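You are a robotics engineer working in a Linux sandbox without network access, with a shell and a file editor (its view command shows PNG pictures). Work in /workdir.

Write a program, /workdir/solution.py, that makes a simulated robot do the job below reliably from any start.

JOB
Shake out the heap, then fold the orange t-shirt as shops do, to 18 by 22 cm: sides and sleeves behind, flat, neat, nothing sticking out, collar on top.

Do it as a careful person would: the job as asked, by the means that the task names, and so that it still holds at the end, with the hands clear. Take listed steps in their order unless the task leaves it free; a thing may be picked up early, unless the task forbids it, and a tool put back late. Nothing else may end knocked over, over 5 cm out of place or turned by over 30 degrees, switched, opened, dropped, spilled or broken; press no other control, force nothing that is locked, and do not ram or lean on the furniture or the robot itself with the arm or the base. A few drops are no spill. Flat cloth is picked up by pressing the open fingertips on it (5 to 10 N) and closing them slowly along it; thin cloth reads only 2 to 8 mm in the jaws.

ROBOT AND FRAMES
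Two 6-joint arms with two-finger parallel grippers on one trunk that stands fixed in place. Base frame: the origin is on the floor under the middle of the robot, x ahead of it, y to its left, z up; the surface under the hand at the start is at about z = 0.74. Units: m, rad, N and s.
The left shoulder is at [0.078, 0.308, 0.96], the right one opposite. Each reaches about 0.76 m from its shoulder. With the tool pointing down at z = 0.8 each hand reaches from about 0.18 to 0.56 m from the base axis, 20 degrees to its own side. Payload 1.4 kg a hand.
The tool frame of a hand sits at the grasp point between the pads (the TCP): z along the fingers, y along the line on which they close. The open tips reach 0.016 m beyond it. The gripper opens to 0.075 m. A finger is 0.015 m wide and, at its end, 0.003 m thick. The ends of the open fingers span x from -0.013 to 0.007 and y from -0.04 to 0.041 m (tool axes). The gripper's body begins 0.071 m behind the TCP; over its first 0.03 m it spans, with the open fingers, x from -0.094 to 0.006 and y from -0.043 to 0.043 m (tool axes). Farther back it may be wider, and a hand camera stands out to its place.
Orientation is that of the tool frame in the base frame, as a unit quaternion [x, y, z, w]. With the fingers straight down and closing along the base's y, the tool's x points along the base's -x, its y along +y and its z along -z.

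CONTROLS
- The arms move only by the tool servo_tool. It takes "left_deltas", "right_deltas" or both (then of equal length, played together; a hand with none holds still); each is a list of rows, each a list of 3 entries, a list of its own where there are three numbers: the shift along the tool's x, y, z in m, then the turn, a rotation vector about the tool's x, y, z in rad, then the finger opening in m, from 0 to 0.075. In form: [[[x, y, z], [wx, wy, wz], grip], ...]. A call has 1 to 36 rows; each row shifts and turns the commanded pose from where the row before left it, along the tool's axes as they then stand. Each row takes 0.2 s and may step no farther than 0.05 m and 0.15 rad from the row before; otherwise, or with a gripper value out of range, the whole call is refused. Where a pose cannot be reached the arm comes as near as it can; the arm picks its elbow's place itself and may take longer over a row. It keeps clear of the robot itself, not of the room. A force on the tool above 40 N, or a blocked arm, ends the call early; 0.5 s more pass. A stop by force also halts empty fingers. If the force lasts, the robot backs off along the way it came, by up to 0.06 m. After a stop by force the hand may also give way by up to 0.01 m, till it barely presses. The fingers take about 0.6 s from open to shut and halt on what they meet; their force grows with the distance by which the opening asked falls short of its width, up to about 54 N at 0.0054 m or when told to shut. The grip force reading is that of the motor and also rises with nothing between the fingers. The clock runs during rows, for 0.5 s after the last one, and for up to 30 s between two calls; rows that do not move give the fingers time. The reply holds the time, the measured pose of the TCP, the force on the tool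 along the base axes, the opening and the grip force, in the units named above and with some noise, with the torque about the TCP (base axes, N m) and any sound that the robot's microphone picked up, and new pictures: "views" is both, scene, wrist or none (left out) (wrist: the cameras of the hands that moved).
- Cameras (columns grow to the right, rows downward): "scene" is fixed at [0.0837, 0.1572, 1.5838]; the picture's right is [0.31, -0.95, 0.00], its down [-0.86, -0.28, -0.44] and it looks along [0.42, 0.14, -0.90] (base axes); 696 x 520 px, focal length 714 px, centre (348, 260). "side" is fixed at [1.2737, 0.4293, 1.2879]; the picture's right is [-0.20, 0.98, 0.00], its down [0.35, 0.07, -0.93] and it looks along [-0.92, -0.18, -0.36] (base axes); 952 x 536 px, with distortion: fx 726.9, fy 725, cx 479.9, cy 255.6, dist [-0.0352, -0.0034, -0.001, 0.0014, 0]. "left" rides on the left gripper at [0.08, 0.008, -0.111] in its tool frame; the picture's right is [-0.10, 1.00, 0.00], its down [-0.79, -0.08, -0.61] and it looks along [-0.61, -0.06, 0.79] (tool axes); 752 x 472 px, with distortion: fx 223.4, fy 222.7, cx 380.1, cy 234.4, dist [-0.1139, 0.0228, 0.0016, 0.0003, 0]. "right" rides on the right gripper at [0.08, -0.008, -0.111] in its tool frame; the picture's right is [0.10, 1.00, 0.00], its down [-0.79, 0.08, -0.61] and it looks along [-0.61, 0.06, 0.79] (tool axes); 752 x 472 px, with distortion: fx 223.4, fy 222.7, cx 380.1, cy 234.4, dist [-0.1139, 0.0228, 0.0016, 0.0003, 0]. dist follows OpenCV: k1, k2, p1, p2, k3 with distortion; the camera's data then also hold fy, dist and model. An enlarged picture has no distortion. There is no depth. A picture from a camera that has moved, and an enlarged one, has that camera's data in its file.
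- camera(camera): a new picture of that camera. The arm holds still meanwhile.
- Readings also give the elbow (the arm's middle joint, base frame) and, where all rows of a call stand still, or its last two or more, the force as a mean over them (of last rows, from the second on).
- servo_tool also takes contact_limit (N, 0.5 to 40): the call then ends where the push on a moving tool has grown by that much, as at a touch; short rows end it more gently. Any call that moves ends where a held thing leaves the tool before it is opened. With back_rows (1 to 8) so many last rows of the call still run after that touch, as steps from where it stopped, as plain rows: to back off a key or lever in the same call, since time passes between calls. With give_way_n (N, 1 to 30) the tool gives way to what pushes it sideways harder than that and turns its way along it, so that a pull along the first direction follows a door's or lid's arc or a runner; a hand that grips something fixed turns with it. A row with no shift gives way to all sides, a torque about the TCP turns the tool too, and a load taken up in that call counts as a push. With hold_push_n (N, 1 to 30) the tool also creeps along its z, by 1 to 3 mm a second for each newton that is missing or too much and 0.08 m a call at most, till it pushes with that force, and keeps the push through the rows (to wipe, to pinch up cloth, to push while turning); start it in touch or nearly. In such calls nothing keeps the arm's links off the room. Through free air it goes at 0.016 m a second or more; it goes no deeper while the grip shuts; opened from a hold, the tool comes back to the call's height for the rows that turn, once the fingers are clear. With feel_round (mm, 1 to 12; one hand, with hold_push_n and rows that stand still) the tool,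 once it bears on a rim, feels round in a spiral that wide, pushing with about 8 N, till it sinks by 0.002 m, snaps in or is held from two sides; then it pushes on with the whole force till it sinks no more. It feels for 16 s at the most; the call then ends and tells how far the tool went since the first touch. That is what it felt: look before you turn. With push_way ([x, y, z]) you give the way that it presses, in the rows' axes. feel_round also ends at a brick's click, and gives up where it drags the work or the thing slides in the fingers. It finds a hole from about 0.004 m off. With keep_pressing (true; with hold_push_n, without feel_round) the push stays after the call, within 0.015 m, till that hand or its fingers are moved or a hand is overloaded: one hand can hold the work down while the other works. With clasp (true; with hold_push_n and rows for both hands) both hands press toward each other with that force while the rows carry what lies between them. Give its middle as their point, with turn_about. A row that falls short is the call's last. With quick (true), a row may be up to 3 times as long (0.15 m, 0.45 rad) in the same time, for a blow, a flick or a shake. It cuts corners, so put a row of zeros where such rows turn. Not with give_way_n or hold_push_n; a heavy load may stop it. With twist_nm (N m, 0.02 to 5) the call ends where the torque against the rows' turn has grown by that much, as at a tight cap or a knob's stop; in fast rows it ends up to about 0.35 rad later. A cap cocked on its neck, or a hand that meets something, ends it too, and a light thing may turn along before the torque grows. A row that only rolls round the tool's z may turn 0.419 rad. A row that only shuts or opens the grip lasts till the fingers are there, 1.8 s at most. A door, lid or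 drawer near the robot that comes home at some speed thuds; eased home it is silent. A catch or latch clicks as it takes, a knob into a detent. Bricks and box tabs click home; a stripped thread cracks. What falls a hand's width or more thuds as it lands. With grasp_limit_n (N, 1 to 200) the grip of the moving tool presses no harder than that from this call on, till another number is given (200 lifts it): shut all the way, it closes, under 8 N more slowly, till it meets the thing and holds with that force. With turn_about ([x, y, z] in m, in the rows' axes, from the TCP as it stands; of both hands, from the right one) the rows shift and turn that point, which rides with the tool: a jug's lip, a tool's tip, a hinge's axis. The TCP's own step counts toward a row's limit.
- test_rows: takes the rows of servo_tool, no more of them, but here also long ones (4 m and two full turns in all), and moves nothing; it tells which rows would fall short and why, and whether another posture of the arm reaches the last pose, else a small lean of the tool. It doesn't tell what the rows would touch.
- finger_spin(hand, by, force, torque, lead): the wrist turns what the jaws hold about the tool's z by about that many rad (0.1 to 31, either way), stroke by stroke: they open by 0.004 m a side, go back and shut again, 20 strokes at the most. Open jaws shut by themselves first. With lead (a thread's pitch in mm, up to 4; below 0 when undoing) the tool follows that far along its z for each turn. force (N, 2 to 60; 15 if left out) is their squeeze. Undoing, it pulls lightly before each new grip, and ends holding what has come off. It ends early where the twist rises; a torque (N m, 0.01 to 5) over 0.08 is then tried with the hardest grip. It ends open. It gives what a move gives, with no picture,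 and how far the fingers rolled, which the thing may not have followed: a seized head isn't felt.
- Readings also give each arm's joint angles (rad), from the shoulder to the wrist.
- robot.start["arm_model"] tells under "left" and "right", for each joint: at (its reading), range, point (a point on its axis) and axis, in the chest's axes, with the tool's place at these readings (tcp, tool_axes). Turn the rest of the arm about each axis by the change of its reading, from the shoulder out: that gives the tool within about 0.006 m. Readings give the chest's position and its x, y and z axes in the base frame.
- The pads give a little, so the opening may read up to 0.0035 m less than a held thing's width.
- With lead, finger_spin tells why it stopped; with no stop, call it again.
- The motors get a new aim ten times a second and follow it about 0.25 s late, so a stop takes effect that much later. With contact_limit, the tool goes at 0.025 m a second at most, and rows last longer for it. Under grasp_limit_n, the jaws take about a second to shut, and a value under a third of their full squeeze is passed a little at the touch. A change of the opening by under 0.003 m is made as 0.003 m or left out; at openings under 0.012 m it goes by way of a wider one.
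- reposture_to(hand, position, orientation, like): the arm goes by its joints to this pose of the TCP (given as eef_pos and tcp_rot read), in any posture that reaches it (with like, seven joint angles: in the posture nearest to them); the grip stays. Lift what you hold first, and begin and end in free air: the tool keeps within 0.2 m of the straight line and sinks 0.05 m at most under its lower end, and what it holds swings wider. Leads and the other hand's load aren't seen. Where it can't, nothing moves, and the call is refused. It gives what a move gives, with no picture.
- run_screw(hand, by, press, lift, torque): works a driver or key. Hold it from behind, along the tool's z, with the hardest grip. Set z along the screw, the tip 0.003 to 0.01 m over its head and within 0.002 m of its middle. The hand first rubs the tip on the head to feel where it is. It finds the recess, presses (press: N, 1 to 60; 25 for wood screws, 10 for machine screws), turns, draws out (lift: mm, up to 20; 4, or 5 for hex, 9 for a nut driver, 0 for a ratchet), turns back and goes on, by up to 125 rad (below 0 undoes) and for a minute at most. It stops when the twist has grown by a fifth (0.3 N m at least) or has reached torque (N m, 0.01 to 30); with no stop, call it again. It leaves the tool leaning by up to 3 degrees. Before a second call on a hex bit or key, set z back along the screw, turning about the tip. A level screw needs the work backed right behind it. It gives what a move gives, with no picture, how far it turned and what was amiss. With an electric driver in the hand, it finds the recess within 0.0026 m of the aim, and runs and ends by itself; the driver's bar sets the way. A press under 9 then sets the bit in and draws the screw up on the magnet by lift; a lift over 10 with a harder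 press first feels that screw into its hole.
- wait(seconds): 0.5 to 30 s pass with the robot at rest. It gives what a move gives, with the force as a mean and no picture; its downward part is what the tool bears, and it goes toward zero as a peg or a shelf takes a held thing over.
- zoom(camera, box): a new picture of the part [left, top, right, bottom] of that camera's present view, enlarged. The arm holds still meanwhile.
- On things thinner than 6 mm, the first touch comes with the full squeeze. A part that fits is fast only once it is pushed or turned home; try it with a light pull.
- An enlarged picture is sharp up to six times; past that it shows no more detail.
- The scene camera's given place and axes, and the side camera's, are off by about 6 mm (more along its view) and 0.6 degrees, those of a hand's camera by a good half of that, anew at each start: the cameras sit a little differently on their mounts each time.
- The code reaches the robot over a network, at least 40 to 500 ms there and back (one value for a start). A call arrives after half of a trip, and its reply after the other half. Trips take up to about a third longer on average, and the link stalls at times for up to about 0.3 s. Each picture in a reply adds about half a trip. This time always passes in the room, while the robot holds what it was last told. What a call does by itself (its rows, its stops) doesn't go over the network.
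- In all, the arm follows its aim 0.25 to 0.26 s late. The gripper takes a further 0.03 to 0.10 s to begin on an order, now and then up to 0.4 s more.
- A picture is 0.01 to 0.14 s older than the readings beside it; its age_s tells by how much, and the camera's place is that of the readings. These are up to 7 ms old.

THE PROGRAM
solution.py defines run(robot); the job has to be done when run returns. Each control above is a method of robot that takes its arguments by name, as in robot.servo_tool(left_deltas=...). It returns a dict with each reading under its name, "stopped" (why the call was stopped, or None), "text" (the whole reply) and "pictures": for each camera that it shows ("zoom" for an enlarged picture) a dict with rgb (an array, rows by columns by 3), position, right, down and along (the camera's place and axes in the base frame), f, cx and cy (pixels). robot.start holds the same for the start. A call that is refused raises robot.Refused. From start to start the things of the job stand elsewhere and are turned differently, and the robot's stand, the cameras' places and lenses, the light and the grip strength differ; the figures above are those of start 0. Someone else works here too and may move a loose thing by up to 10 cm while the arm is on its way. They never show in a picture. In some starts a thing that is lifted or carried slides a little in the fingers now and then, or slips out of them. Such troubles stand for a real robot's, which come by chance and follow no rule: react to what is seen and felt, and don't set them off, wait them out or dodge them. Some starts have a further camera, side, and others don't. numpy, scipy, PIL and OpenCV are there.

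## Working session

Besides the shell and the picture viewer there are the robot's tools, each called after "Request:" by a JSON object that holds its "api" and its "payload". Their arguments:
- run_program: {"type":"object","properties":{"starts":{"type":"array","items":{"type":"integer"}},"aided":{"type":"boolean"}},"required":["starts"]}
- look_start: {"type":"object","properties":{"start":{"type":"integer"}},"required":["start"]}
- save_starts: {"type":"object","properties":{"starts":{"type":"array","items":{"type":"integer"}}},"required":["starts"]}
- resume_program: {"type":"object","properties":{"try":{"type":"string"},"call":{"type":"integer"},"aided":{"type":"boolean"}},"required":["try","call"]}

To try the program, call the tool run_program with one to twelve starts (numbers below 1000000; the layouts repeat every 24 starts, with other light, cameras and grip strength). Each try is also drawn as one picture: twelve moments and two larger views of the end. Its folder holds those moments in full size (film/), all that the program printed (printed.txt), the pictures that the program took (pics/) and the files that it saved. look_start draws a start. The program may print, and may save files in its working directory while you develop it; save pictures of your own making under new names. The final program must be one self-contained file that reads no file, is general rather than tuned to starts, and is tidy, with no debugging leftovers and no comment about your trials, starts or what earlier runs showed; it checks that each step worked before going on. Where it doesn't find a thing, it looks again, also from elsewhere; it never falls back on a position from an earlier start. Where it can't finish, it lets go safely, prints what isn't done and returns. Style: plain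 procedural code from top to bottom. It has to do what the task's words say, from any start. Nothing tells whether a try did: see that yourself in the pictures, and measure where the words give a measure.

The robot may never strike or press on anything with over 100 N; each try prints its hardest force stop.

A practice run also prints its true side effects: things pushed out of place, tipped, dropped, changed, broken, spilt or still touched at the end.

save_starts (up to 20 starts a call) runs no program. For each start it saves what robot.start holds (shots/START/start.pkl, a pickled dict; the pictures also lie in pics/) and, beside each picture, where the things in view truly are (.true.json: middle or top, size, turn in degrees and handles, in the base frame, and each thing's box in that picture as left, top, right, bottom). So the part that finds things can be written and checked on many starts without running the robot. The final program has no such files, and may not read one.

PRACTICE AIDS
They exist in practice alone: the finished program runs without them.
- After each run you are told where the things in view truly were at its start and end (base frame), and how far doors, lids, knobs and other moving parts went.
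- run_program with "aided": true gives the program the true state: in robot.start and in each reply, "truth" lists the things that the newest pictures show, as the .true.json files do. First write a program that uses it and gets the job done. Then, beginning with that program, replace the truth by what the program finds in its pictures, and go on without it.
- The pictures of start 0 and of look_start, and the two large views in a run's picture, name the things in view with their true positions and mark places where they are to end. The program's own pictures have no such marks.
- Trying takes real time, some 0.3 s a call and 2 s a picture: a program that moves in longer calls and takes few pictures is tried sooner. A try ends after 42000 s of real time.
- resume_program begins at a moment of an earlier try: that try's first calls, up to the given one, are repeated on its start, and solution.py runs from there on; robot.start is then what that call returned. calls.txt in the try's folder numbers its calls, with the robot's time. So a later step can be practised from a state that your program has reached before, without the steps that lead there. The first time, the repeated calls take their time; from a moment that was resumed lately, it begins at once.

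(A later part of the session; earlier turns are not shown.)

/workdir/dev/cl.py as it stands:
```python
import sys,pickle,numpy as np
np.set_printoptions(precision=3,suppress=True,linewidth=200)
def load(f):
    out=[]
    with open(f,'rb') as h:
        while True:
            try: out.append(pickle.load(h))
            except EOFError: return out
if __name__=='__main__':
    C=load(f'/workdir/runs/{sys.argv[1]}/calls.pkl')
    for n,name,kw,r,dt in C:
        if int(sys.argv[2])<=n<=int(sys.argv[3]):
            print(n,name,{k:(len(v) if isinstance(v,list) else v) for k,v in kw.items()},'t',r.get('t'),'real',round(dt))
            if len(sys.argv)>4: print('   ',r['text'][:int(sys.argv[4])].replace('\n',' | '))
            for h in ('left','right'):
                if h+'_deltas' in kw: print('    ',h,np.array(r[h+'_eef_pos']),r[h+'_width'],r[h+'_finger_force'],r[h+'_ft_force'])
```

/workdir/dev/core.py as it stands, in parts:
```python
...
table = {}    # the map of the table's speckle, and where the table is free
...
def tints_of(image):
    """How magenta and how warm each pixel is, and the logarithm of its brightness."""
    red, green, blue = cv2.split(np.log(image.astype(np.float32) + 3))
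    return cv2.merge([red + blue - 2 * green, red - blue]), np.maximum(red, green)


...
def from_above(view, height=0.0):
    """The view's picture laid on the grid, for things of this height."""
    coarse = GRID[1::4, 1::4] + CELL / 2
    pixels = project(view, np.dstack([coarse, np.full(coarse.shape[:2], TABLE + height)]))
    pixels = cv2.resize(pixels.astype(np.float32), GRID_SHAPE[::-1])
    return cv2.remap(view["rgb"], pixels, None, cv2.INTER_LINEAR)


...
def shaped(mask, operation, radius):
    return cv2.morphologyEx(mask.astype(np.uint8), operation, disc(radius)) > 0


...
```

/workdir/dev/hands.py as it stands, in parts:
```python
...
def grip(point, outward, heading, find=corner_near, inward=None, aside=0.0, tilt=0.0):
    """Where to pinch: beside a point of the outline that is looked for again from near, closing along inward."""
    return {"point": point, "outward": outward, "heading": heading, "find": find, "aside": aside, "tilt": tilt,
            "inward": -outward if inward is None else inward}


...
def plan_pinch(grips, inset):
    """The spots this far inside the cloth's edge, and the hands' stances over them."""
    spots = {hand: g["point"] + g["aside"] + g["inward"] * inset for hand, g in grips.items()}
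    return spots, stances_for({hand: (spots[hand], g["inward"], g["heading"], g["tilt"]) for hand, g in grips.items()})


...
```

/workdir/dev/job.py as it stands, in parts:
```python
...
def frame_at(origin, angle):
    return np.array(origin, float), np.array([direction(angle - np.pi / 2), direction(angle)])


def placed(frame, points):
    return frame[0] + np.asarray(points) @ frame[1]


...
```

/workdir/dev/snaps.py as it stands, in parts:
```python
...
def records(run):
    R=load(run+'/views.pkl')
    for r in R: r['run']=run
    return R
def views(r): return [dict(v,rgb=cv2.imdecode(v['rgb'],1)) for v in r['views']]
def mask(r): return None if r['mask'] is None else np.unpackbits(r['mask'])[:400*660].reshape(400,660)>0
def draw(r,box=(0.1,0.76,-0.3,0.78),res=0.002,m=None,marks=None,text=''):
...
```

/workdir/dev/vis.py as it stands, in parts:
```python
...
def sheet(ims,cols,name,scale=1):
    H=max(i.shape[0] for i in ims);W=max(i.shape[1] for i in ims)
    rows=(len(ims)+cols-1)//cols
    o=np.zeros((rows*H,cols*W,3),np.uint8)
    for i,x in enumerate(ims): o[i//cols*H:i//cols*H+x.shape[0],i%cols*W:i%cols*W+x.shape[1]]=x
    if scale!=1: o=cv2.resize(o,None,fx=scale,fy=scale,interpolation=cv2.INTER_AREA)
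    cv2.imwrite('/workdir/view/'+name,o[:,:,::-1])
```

```bash
cd /workdir; ls runs/029_start108 runs/029_start108/film; grep -h -A1 -B1 "\] strip \[" runs/029_start10[1278]/log.txt | grep -E "profile|strip \[" | cut -c1-200
```

```text
runs/029_start108:
calls.pkl
calls.txt
film
film.png
log.txt
pics
printed.txt
solution.py
start.pkl
table.pkl
views.pkl

runs/029_start108/film:
00_0s.png
01_17s.png
02_31s.png
03_46s.png
04_64s.png
05_85s.png
06_101s.png
07_116s.png
08_142s.png
09_160s.png
10_182s.png
11_212s.png
[73 t179.5]   profile [-0.004  0.417] [-0.094 -0.092 -0.09  -0.087 -0.083 -0.081 -0.08   0.09   0.092  0.09   0.085  0.083  0.082  0.08 ]
[73 t179.5] strip [0.348 0.236] 92 0.4189 0.1827
[79 t194.6]   profile [-0.006  0.419] [-0.088 -0.091 -0.088 -0.085 -0.084 -0.081 -0.078  0.086  0.091  0.09   0.087  0.084  0.081  0.077]
[79 t194.6] strip [ 0.322 -0.138] 91 0.4194 0.1783
[71 t170.9]   profile [-0.004  0.425] [-0.091 -0.092 -0.09  -0.089 -0.087 -0.084 -0.081  0.082  0.094  0.092  0.088  0.086  0.084  0.085]
[71 t170.9] strip [0.347 0.17 ] 92 0.4224 0.182
[77 t185.3]   profile [-0.005  0.426] [-0.086 -0.093 -0.093 -0.093 -0.088 -0.084 -0.081  0.088  0.093  0.091  0.088  0.086  0.084  0.082]
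[77 t185.3] strip [ 0.328 -0.136] 92 0.4257 0.1835
[72 t178.5]   profile [-0.006  0.417] [-0.095 -0.091 -0.091 -0.091 -0.088 -0.087 -0.09   0.085  0.094  0.097  0.093  0.09   0.087  0.088]
[72 t178.5] strip [0.341 0.2  ] 89 0.4095 0.1863
[78 t197.0]   profile [-0.009  0.413] [-0.088 -0.091 -0.094 -0.093 -0.092 -0.091 -0.09   0.086  0.093  0.092  0.091  0.088  0.089  0.09 ]
[78 t197.0] strip [ 0.324 -0.134] 89 0.4075 0.1841
[74 t172.1]   profile [-0.007  0.421] [-0.086 -0.088 -0.089 -0.088 -0.086 -0.086 -0.084  0.072  0.092  0.095  0.092  0.088  0.084  0.086]
[74 t172.1] strip [0.342 0.154] 92 0.4204 0.1813
[80 t185.1]   profile [-0.007  0.419] [-0.086 -0.09  -0.089 -0.09  -0.088 -0.087 -0.082  0.085  0.09   0.091  0.089  0.086  0.084  0.083]
[80 t185.1] strip [ 0.323 -0.138] 91 0.4171 0.1784
```

```bash
cd /workdir; for d in runs/029_start1* runs/02[4-8]_start96; do echo "$d $(grep -A1 -E '\] (half|end) look' $d/log.txt | grep -E 'print' | sed -E 's/np.int64//g' | tr '\n' ' ') $(grep END $d/log.txt | cut -c1-75)"; done; cat dev/mock.py | head -80
```

```text
runs/029_start100 [199 t425.3]   print [(0), (111)] [204 t437.3]   print [(351), (161)]  [204 t437.3] END [0.183 0.227] 0.9413 True v -0.0256 0.1947 open 0.25 top 0
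runs/029_start101 [85 t209.8]   print [(84), (422)] [90 t223.0]   print [(327), (177)]  [90 t223.0] END [0.19  0.232] 0.9338 True v -0.0138 0.2082 open 0.27 top 0.
runs/029_start102 [83 t200.5]   print [(47), (203)] [88 t213.5]   print [(501), (159)]  [88 t213.5] END [0.188 0.242] 0.9041 True v -0.0301 0.202 open 0.28 top 0.7
runs/029_start103  
runs/029_start104 [77 t174.2]   print [(42), (132)] [82 t187.0]   print [(530), (51)]  [82 t187.0] END [0.192 0.228] 0.9382 True v -0.024 0.198 open 0.27 top 0.78
runs/029_start105 [77 t177.3]   print [(48), (371)] [82 t189.5]   print [(509), (186)]  [82 t189.5] END [0.192 0.234] 0.9385 True v -0.0201 0.2043 open 0.27 top 0.
runs/029_start106  
runs/029_start107 [84 t211.5]   print [(66), (540)] [89 t223.9]   print [(376), (514)]  [89 t223.9] END [0.19  0.232] 0.923 True v -0.0315 0.1921 open 0.27 top 0.7
runs/029_start108 [86 t199.4]   print [(175), (196)] [91 t211.5]   print [(514), (366)]  [91 t211.5] END [0.187 0.242] 0.9326 True v -0.042 0.1943 open 0.28 top 0.7
runs/029_start109  
runs/029_start110  
runs/029_start111 [177 t458.7]   print [(231), (74)] [182 t473.5]   print [(359), (0)]  [182 t473.5] END [0.179 0.184] 0.8726 True v -0.0741 0.088 open 0.22 top 0.
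runs/024_start96 [13 t180.4]   print [(581), (607), (106)]  [13 t180.4] END [0.212 0.234] 0.8481 True open 0.28 top 0.779 [ 0.396 -0.13
runs/025_start96 [21 t179.4]   print [(540), (538), (224)]  [21 t179.4] END [0.208 0.206] 0.8629 True open 0.25 top 0.81 [ 0.384 -0.131
runs/026_start96 [15 t178.2]   print [(0), (303), (0)]  [15 t178.2] END [0.218 0.178] 0.8676 True open 0.22 top 0.804 [ 0.37  -0.28
runs/027_start96 [26 t192.3]   print [(584), (504), (581)]  [26 t192.3] END [0.202 0.238] 0.8657 True open 0.28 top 0.783 [ 0.381 -0.12
runs/028_start96 [7 t171.5]   print [(197), (114)] [13 t184.1]   print [(564), (77)]  [13 t184.1] END [0.184 0.224] 0.9523 True v -0.024 0.192 open 0.26 top 0.78
import sys,os,pickle,shutil,numpy as np,cv2,time
from scipy.spatial.transform import Rotation as Rot
sys.path.insert(0,'/workdir/dev'); import lib0
S=pickle.load(open('/workdir/shots/0/start.pkl','rb'))
rng=np.random.default_rng(0)
tex=cv2.GaussianBlur(rng.normal(size=(1500,1800)).astype(np.float32),(0,0),2.5); tex/=tex.std()
GROUND=np.clip(np.array([125,155,140])*(1+0.03*tex[...,None]),0,255).astype(np.uint8)
def gp(p): return np.round((np.array(p)[...,::-1]+[0.6,0.3])*1000).astype(np.int32)
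XB,YB,YE=map(float,os.environ.get('BASIN','0.49,0.15,0.8').split(','))
cv2.fillPoly(GROUND,[gp([[XB,YB],[XB+.24,YB],[XB+.24,YB-.31],[XB,YB-.31]])],(240,240,240))
GROUND[:400]=60; GROUND[:,int((YE+0.6)*1000):]=60
half=np.array([[0.15,0],[0.15,0.275],[0.18,0.25],[0.24,0.322],[0.053,0.44],[0.0,0.425]])
OUT=np.vstack([half,half[-2::-1]*[-1,1]])
class Mock:
    class Refused(Exception): pass
    def __init__(s,G):
        s.G=G; s.pose={h:[np.array(S[h+'_eef_pos']),Rot.from_quat(S[h+'_tcp_rot']).as_matrix(),0.075] for h in ('left','right')}; s.t=0; s.rays={}; s.sides=0; s.poses=[]
        s.frame=None; s.stage('survey'); s.start=s.reply(['left','right','scene'])
    def show(s,poly): s.im=GROUND.copy(); cv2.fillPoly(s.im,[gp(poly)],(220,120,70))
    def stage(s,name):
        s.name=name; s.later=None; G=s.G
        if name=='survey': s.show([[.3,.52],[.42,.47],[.47,.38],[.44,.31],[.32,.34]])
        if name=='ends': s.show([[.3,.52],[.42,.47],[.45,.36],[.38,.2],[.34,.13],[.31,.2],[.28,.35]])
        if name=='tail2': s.show([[.33,.34],[.4,.2],[.31,-.0],[.26,.2]] if s.pose['left'][0][2]>1.2 else [[.33,.28],[.4,.1],[.31,-.1],[.26,.1]])
        if name=='pair': s.show([[.26,.28],[.43,.28],[.43,-.02],[.26,-.02]])
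        if name=='hem':
            s.show(G['placed'](G['frame_at']((0.72,0.11),np.pi),np.clip(OUT,[-1,.25],[1,1])))
        near=np.clip(OUT,[-.09,0],[1,1]); near[7]=[-.09,.417]; near[8]=[-.09,.3]
        strip=np.array([[.09,0],[.09,.417],[.053,.44],[0,.425],[-.053,.44],[-.09,.417],[-.09,0]])
        if name=='long': s.turns=0
        if name=='turn': s.turns+=1
        if name=='flat':
            s.frame=G['lay_place'](0.32,(0.08,0)) if s.turns<1 else G['lay_place'](0.31,(0.08,0)) if s.turns<2 else G['lay_place'](0.33,(-0.08,0))
            s.show(G['placed'](s.frame,near))
            if s.turns==1: cv2.fillPoly(s.im,[gp(G['placed'](s.frame,[[-.03,.2],[.03,.2],[.03,.23],[-.03,.23]]))],(230,210,70))
        if name=='far': s.later=strip.copy(); s.later[0]=[.155,0]; s.later=np.insert(s.later,1,[[.155,.1],[.09,.26]],0)
        if name=='tuck': s.later=strip
        if name=='drag': s.frame=G['frame_at']((0.318,-0.135),np.pi/2+float(os.environ.get('SKEW',0))); s.later=strip
        if name=='nudge': s.frame=G['frame_at']((0.318,-0.135),np.pi/2); s.later=strip
        if name=='strip' and s.later is None: s.show(G['placed'](s.frame,strip))
        if name=='half': s.later=np.minimum(strip,[1,.2])
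        if name=='end': s.show(G['placed'](s.frame,np.minimum(strip,[1,.22])))
    def pic(s,c):
        d=dict(S['pictures'][c]); H,W=d['rgb'].shape[:2]; A=np.array([d[k] for k in ('right','down','along')]).T; C=np.array(d['position'])
        if c!='scene':
            R0=Rot.from_quat(S[c+'_tcp_rot']).as_matrix(); T=s.pose[c][1]@R0.T; A=T@A; C=s.pose[c][0]+T@(C-S[c+'_eef_pos'])
        if c not in s.rays:
            uv=np.stack(np.meshgrid(np.arange(W),np.arange(H)),-1).reshape(-1,1,2)+0.5
            K=np.array([[d['f'],0,d['cx']],[0,d.get('fy',d['f']),d['cy']],[0,0,1]])
            xy=cv2.undistortPointsIter(uv,K,np.array(d.get('dist',np.zeros(5)),float),None,None,(1,30,0)).reshape(H,W,2); s.rays[c]=np.dstack([xy,np.ones((H,W))])
        v=s.rays[c]@A.T; k=(0.74-C[2])/np.minimum(v[...,2],-1e-3); g=C[:2]+v[...,:2]*k[...,None]
        d['rgb']=cv2.remap(s.im,((g[...,::-1]+[0.6,0.3])*1000).astype(np.float32),None,cv2.INTER_LINEAR)
        d['position']=C; d['right'],d['down'],d['along']=A.T; return d
    def reply(s,cams):
        if len(cams)>1 and s.pose['left'][2]==0 and s.pose['left'][0][2]>0.95 and getattr(s,'later',None) is not None: s.show(s.G['placed'](s.frame,s.later))
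        r={'t':round(s.t,1),'stopped':None,'text':'','pictures':{c:s.pic(c) for c in cams}}
        for h,(p,R,g) in s.pose.items():
            r.update({h+'_eef_pos':list(p),h+'_tcp_rot':Rot.from_matrix(R).as_quat(),h+'_width':0 if getattr(s,'empty',None)==h else max(g,0.004),h+'_finger_force':50.,h+'_elbow':[0.1,0.3 if h=='left' else -0.3,1.2],h+'_ft_force':[0,0,0]})
        l,rr=np.array(r['left_eef_pos']),np.array(r['right_eef_pos']); d=l-rr; L=np.linalg.norm(d); taut={'long':0.41,'pair':0.47,'hem':0.225,'turn':0.405}.get(s.name,9)
        if L>taut and l[2]>1: r['left_eef_pos']=l-d/L*min(L-taut,0.02)
        c=np.zeros((5,3))
        if s.name=='pair': c[:4]=[[.26,.21,.74],[.26,-.09,.74],rr,l]
        r['truth']=[dict(name='shirt',own_corners=c[:4].tolist(),neck=c[4].tolist(),lies_open=0.9,top_z=0.75)]
        return r
    def servo_tool(s,views='none',quick=False,**kw):
        hands=[h for h in s.pose if h+'_deltas' in kw]; assert len({len(kw[h+'_deltas']) for h in hands})==1
        rows=kw[hands[0]+'_deltas']; assert 1<=len(rows)<=36
        for k in range(len(rows)):
            for h in hands:
                d,w,g=kw[h+'_deltas'][k]
                assert np.linalg.norm(d)<=0.05*(1+2*quick) and np.linalg.norm(w)<=0.15*(1+2*quick) and 0<=g<=0.075,(d,w,g)
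                p,R,_=s.pose[h]; s.pose[h]=[p+R@d,R@Rot.from_rotvec(w).as_matrix(),g]
                m,q=lib0.ik(h,*s.pose[h][:2]); hull=s.pose[h][0]+s.G['HULL']@s.pose[h][1].T
                if m<0: print('UNREACHABLE',s.name,round(s.t,1),h,s.pose[h][0],round(m,2),q)
                if np.all(hull<[0.15,0.45,0.87],1).any() or hull[:,2].min()<0.745: print('HULL',s.name,round(s.t,1),h,s.pose[h][0],hull[:,2].min())
            H=[s.pose[h][0]+np.vstack([s.G['HULL'],[0,0,0]])@s.pose[h][1].T for h in s.pose]; gap=np.linalg.norm(H[0][:,None]-H[1],axis=2).min()
            if gap<(0.015 if s.name in ('drag','half','end','unroll') else 0.045): print('CLOSE',s.name,round(s.t,1),round(gap,3))
        s.poses.append((s.name,{h:list(p) for h,p in s.pose.items()}))
        s.t+=0.2*len(rows)+0.7
        if os.environ.get('SLIP','').startswith(s.name+':') and quick and len(rows)>6 and s.pose['left'][0][2]>1 and not hasattr(s,'slipped'): s.slipped=s.empty=os.environ['SLIP'].split(':')[1]
```

```bash
cd /workdir/dev; cat > tmp1.py <<'E'
from snaps import *
ims=[]
for run in sorted(glob.glob('/workdir/runs/029_start*')):
    R=[r for r in records(run) if 'packet' in r['tag']]
    ims+=[draw(r,(0.19,0.46,-0.25,0.12),0.001) for r in R[-2:]]
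sheet(ims,4,'a.png',1)
E
python tmp1.py
```

```text
(no output)
```

View /workdir/view/a.png

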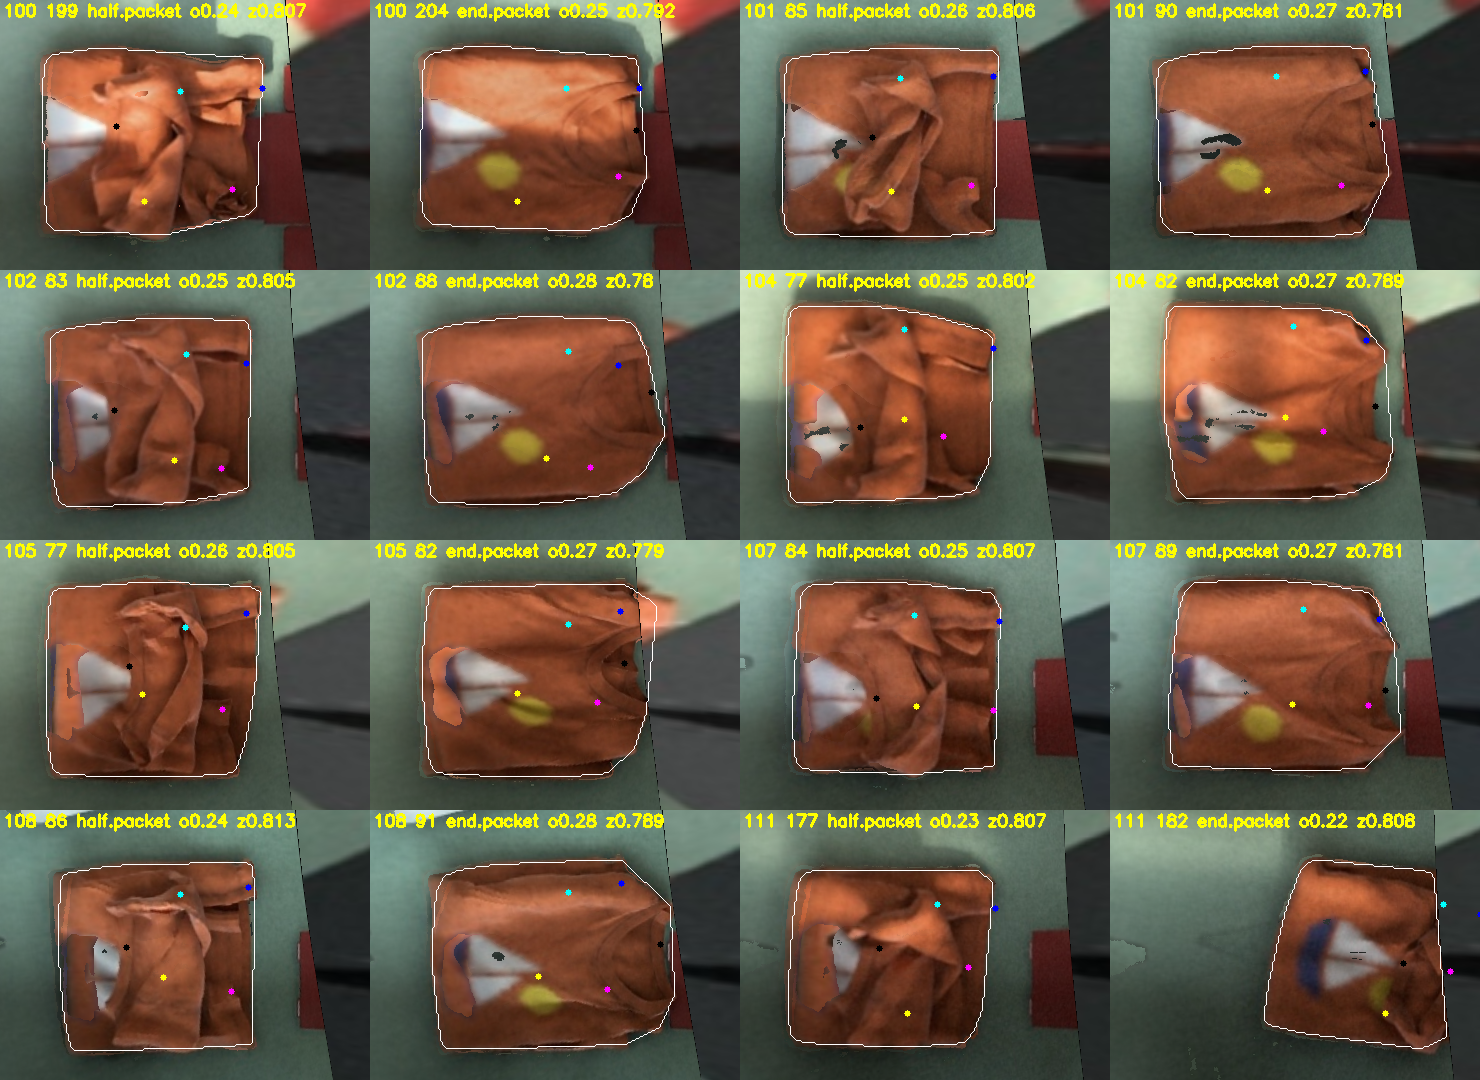

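```bash
cd /workdir/dev; cat > tmp2.py <<'E'
from snaps import *
from core import *
for run in sorted(glob.glob('/workdir/runs/029_start*')):
    R=[r for r in records(run) if 'packet' in r['tag']]
    for r in R[-2:]:
        m=mask(r); inside=shaped(m,cv2.MORPH_ERODE,0.016); out=[]
        for view in views(r):
            tints, light = tints_of(cv2.GaussianBlur(from_above(view, 0.02), (0, 0), 0.7))
            magenta, warmth = cv2.split(tints - view["table_tint"])
            lit = inside & (light > 3.6)
            yellow = shaped(lit & (warmth > 0.45) & (magenta < 0.15), cv2.MORPH_OPEN, 0.002)
            blue = shaped(lit & (warmth < 0.0) & (magenta > 0.4), cv2.MORPH_OPEN, 0.002)
            out.append((view['camera'],int(yellow.sum()),int(blue.sum())))
        print(run[-3:],r['tag'],out)
E
python tmp2.py; cat exphead.py exp15.py
```

```text
100 half.packet [('right', 0, 0), ('left', 0, 0)]
100 end.packet [('right', 347, 0), ('left', 107, 0)]
101 half.packet [('right', 86, 0), ('left', 256, 0)]
101 end.packet [('right', 323, 0), ('left', 99, 5)]
102 half.packet [('right', 0, 152), ('left', 0, 162)]
102 end.packet [('right', 326, 215), ('left', 0, 86)]
104 half.packet [('right', 0, 75), ('left', 0, 111)]
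104 end.packet [('right', 312, 178), ('left', 0, 32)]
105 half.packet [('right', 0, 174), ('left', 0, 318)]
105 end.packet [('right', 293, 186), ('left', 0, 130)]
107 half.packet [('right', 66, 20), ('left', 186, 206)]
107 end.packet [('right', 335, 134), ('left', 279, 95)]
108 half.packet [('right', 0, 227), ('left', 0, 158)]
108 end.packet [('right', 269, 211), ('left', 189, 153)]
111 half.packet [('right', 0, 209), ('left', 0, 58)]
111 end.packet [('right', 160, 169), ('left', 0, 0)]


def resume(robot, src, later=None):
    take_readings(robot.start); DEV['start'] = pickle.load(open(f'/workdir/runs/{src}/start.pkl', 'rb'))
    table.update(pickle.load(open(f'/workdir/runs/{src}/table.pkl', 'rb')))
    recs = []
    with open(f'/workdir/runs/{later or src}/views.pkl', 'rb') as h:
        while True:
            try: recs.append(pickle.load(h))
            except EOFError: break
    rec = min((r for r in recs if r['tag'].endswith('.look')), key=lambda r: np.linalg.norm(r['hands']['left'][0] - measured('left')[0]) + np.linalg.norm(np.array(r['truth']['own_corners']) - [x for x in robot.start['truth'] if 'shirt' in x['name']][0]['own_corners']))
    note('resumed', rec['n'], rec['tag'])
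    aim.update(rec['aim']); droop.update(rec['state'][0]); cast.update(rec['state'][1]); shift.update(rec['state'][2])
    mask = np.unpackbits(rec['mask'])[:400 * 660].reshape(400, 660) > 0
    return mask, frame_at(GRID[mask].mean(0) - (0, 0.21), np.pi / 2)



def peek(robot, tag, cameras=('side',), where=None):
    views = []
    for c in cameras:
        pic = DEV['start']['pictures'][c]; v = dict(pic, position=np.array(pic['position']), axes=np.array([pic[k] for k in ("right", "down", "along")]).T)
        mid = (measured('left')[0] + measured('right')[0]) / 2 if where is None else np.array(where)
        px = project(v, mid + np.array(list(product((-0.12, 0.12), (-0.07, 0.1), (-0.06, 0.04))))); H, W = pic['rgb'].shape[:2]
        box = [int(x) for x in np.r_[np.clip(px.min(0), 0, (W - 60, H - 60)), np.clip(px.max(0), 60, (W, H))]]
        r = robot.zoom(camera=c, box=box) if box else robot.camera(camera=c)
        views.append(dict(r['pictures']['zoom' if box else c], camera=c))
    snap(views, None, truth(), '.peek' + tag); note('  peek', tag, measured('left')[0], measured('right')[0], reading['left_width'], reading['right_width'], told())


def tested(robot, *ways):
    poses = {h: [aim[h]] for h in HANDS}
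    for way in ways:
        for h in HANDS:
            goal = [old if new is None else new for old, new in zip(poses[h][-1], way.get(h, to()))]
            poses[h] += path_to(h, poses[h][-1], goal, [1.0])
    return robot.test_rows(**{h + '_deltas': rows_through(poses[h]) for h in HANDS})['text']



def run(robot):
    robot = Logged(robot); n = startno()
    resume(robot, f'017_start{n}', '023_start96' if n == 96 else None)
    P.update(short=0.085)
    mask, _ = look(robot, MIDDLE_VIEW)
    frame, length = strip_frame(mask)
    carry_shoulders_over(robot, mask, frame, length)
    mask, _ = look_at_packet(robot)
    peek(robot, '1', where=(0.33, -0.02, 0.78))
    unroll_collar(robot, mask, frame)
    stage('end')
    mask, face_up = look_at_packet(robot)
    size = np.sort(cv2.minAreaRect(np.argwhere(mask).astype(np.float32))[1]) * CELL
    note('END', size, mask.sum() * CELL ** 2 / size.prod(), face_up, 'v', end_at(mask, frame, -1, 0), end_at(mask, frame, 1, 0), told(), DEV.get('truth', {}).get('corners'))
    peek(robot, '2', where=(0.33, -0.02, 0.78))
```

```bash
cd /workdir/dev; cp core.py core29.py; cp hands.py hands29.py; cp job.py job29.py; cat > tmp3.py <<'E'
import pickle,numpy as np
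G={}; exec(open('/workdir/solution.py').read(),G); globals().update(G)
table.update(pickle.load(open('/workdir/runs/029_start106/table.pkl','rb')))
for ang in (85,90,95):
  print('angle',ang)
  for y in (0.26,0.28,0.30,0.32):
    row=''
    for x in np.arange(0.295,0.375,0.005):
        fr=frame_at((x,y),np.radians(ang))
        g={h:grip(placed(fr,(s*0.083,-0.032)),s*fr[1][0],-1.3*s,edge_near,tilt=0.55) for h,s in (('left',1),('right',-1))}
        try:
            sp,st=plan_pinch(g,0.0095); row+=' %2d'%max(np.degrees(np.arccos(min(1,abs(st[h][:2,1]@fr[1][0])))) for h in st)
        except Setback: row+='  -'
    print(y,row)
print('    ',' '.join('%2d'%((x*1000)%100) for x in np.arange(0.2951,0.375,0.005)))
E
python tmp3.py; grep -h -E "\] strip \[|nudge look" ../runs/029_start1*/log.txt | cut -c1-70
```

```text
angle 85
0.26   -  -  7  0  0  0  0  0  0  0  0  0  0  0  0  0  0
0.28   -  -  7  0  0  0  0  0  0  0  0  0  0  0  0  0  0
0.3   -  -  7  0  0  0  0  0  0  0  0  0  0  0  0  0  0
0.32   -  -  7  0  0  0  0  0  0  7  -  -  -  -  -  -  -
angle 90
0.26   -  -  0  0  0  0  0  0  0  0  0  0  0  0  0  0  0
0.28   -  -  0  0  0  0  0  0  0  0  0  0  0  0  0  0  0
0.3   -  -  0  0  0  0  0  0  0  0  0  0  0  0  0  0  0
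0.32   -  -  0  0  0  0  0  0  0  0  7  7 14  -  -  -  -
angle 95
0.26   -  0  0  0  0  0  0  0  0  0  0  0  0  0  0  0  0
0.28   -  0  0  0  0  0  0  0  0  0  0  0  0  0  0  0  0
0.3   -  0  0  0  0  0  0  0  0  0  0  0  0  0  0  0  0
0.32   -  0  0  0  0  0  0  0  0  0  7  7  7 14 14 21  -
     95  0  5 10 15 20 25 30 35 40 45 50 55 60 65 70
[172 t369.1] strip [0.342 0.236] 89 0.4232 0.179
[182 t388.7] strip [0.343 0.161] 94 0.4119 0.1796
[188 t402.3] strip [ 0.326 -0.131] 95 0.4084 0.175
[193 t411.5] nudge look [61, 61] area 0.071 open 0.46 top 0.778 [ 0.37
[193 t411.5] strip [ 0.324 -0.126] 92 0.4082 0.1749
[73 t179.5] strip [0.348 0.236] 92 0.4189 0.1827
[79 t194.6] strip [ 0.322 -0.138] 91 0.4194 0.1783
[71 t170.9] strip [0.347 0.17 ] 92 0.4224 0.182
[77 t185.3] strip [ 0.328 -0.136] 92 0.4257 0.1835
[65 t146.4] strip [0.342 0.122] 90 0.4097 0.1916
[71 t159.9] strip [ 0.326 -0.134] 90 0.4081 0.186
[65 t149.2] strip [0.33  0.138] 89 0.4236 0.1872
[71 t162.6] strip [ 0.327 -0.138] 91 0.421 0.1815
[73 t174.2] strip [0.342 0.21 ] 89 0.4189 0.1841
[85 t197.8] strip [0.338 0.061] 94 0.423 0.188
[91 t211.8] strip [ 0.333 -0.131] 94 0.419 0.1826
[72 t178.5] strip [0.341 0.2  ] 89 0.4095 0.1863
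[78 t197.0] strip [ 0.324 -0.134] 89 0.4075 0.1841
[74 t172.1] strip [0.342 0.154] 92 0.4204 0.1813
[80 t185.1] strip [ 0.323 -0.138] 91 0.4171 0.1784
[160 t413.2] strip [0.322 0.186] 88 0.4225 0.1763
[166 t429.7] strip [ 0.307 -0.136] 82 0.4175 0.1717
[171 t441.6] nudge look [44, 90] area 0.0691 open 0.47 top 0.767 [ 0.3
[171 t441.6] strip [ 0.319 -0.134] 90 0.4118 0.174
```

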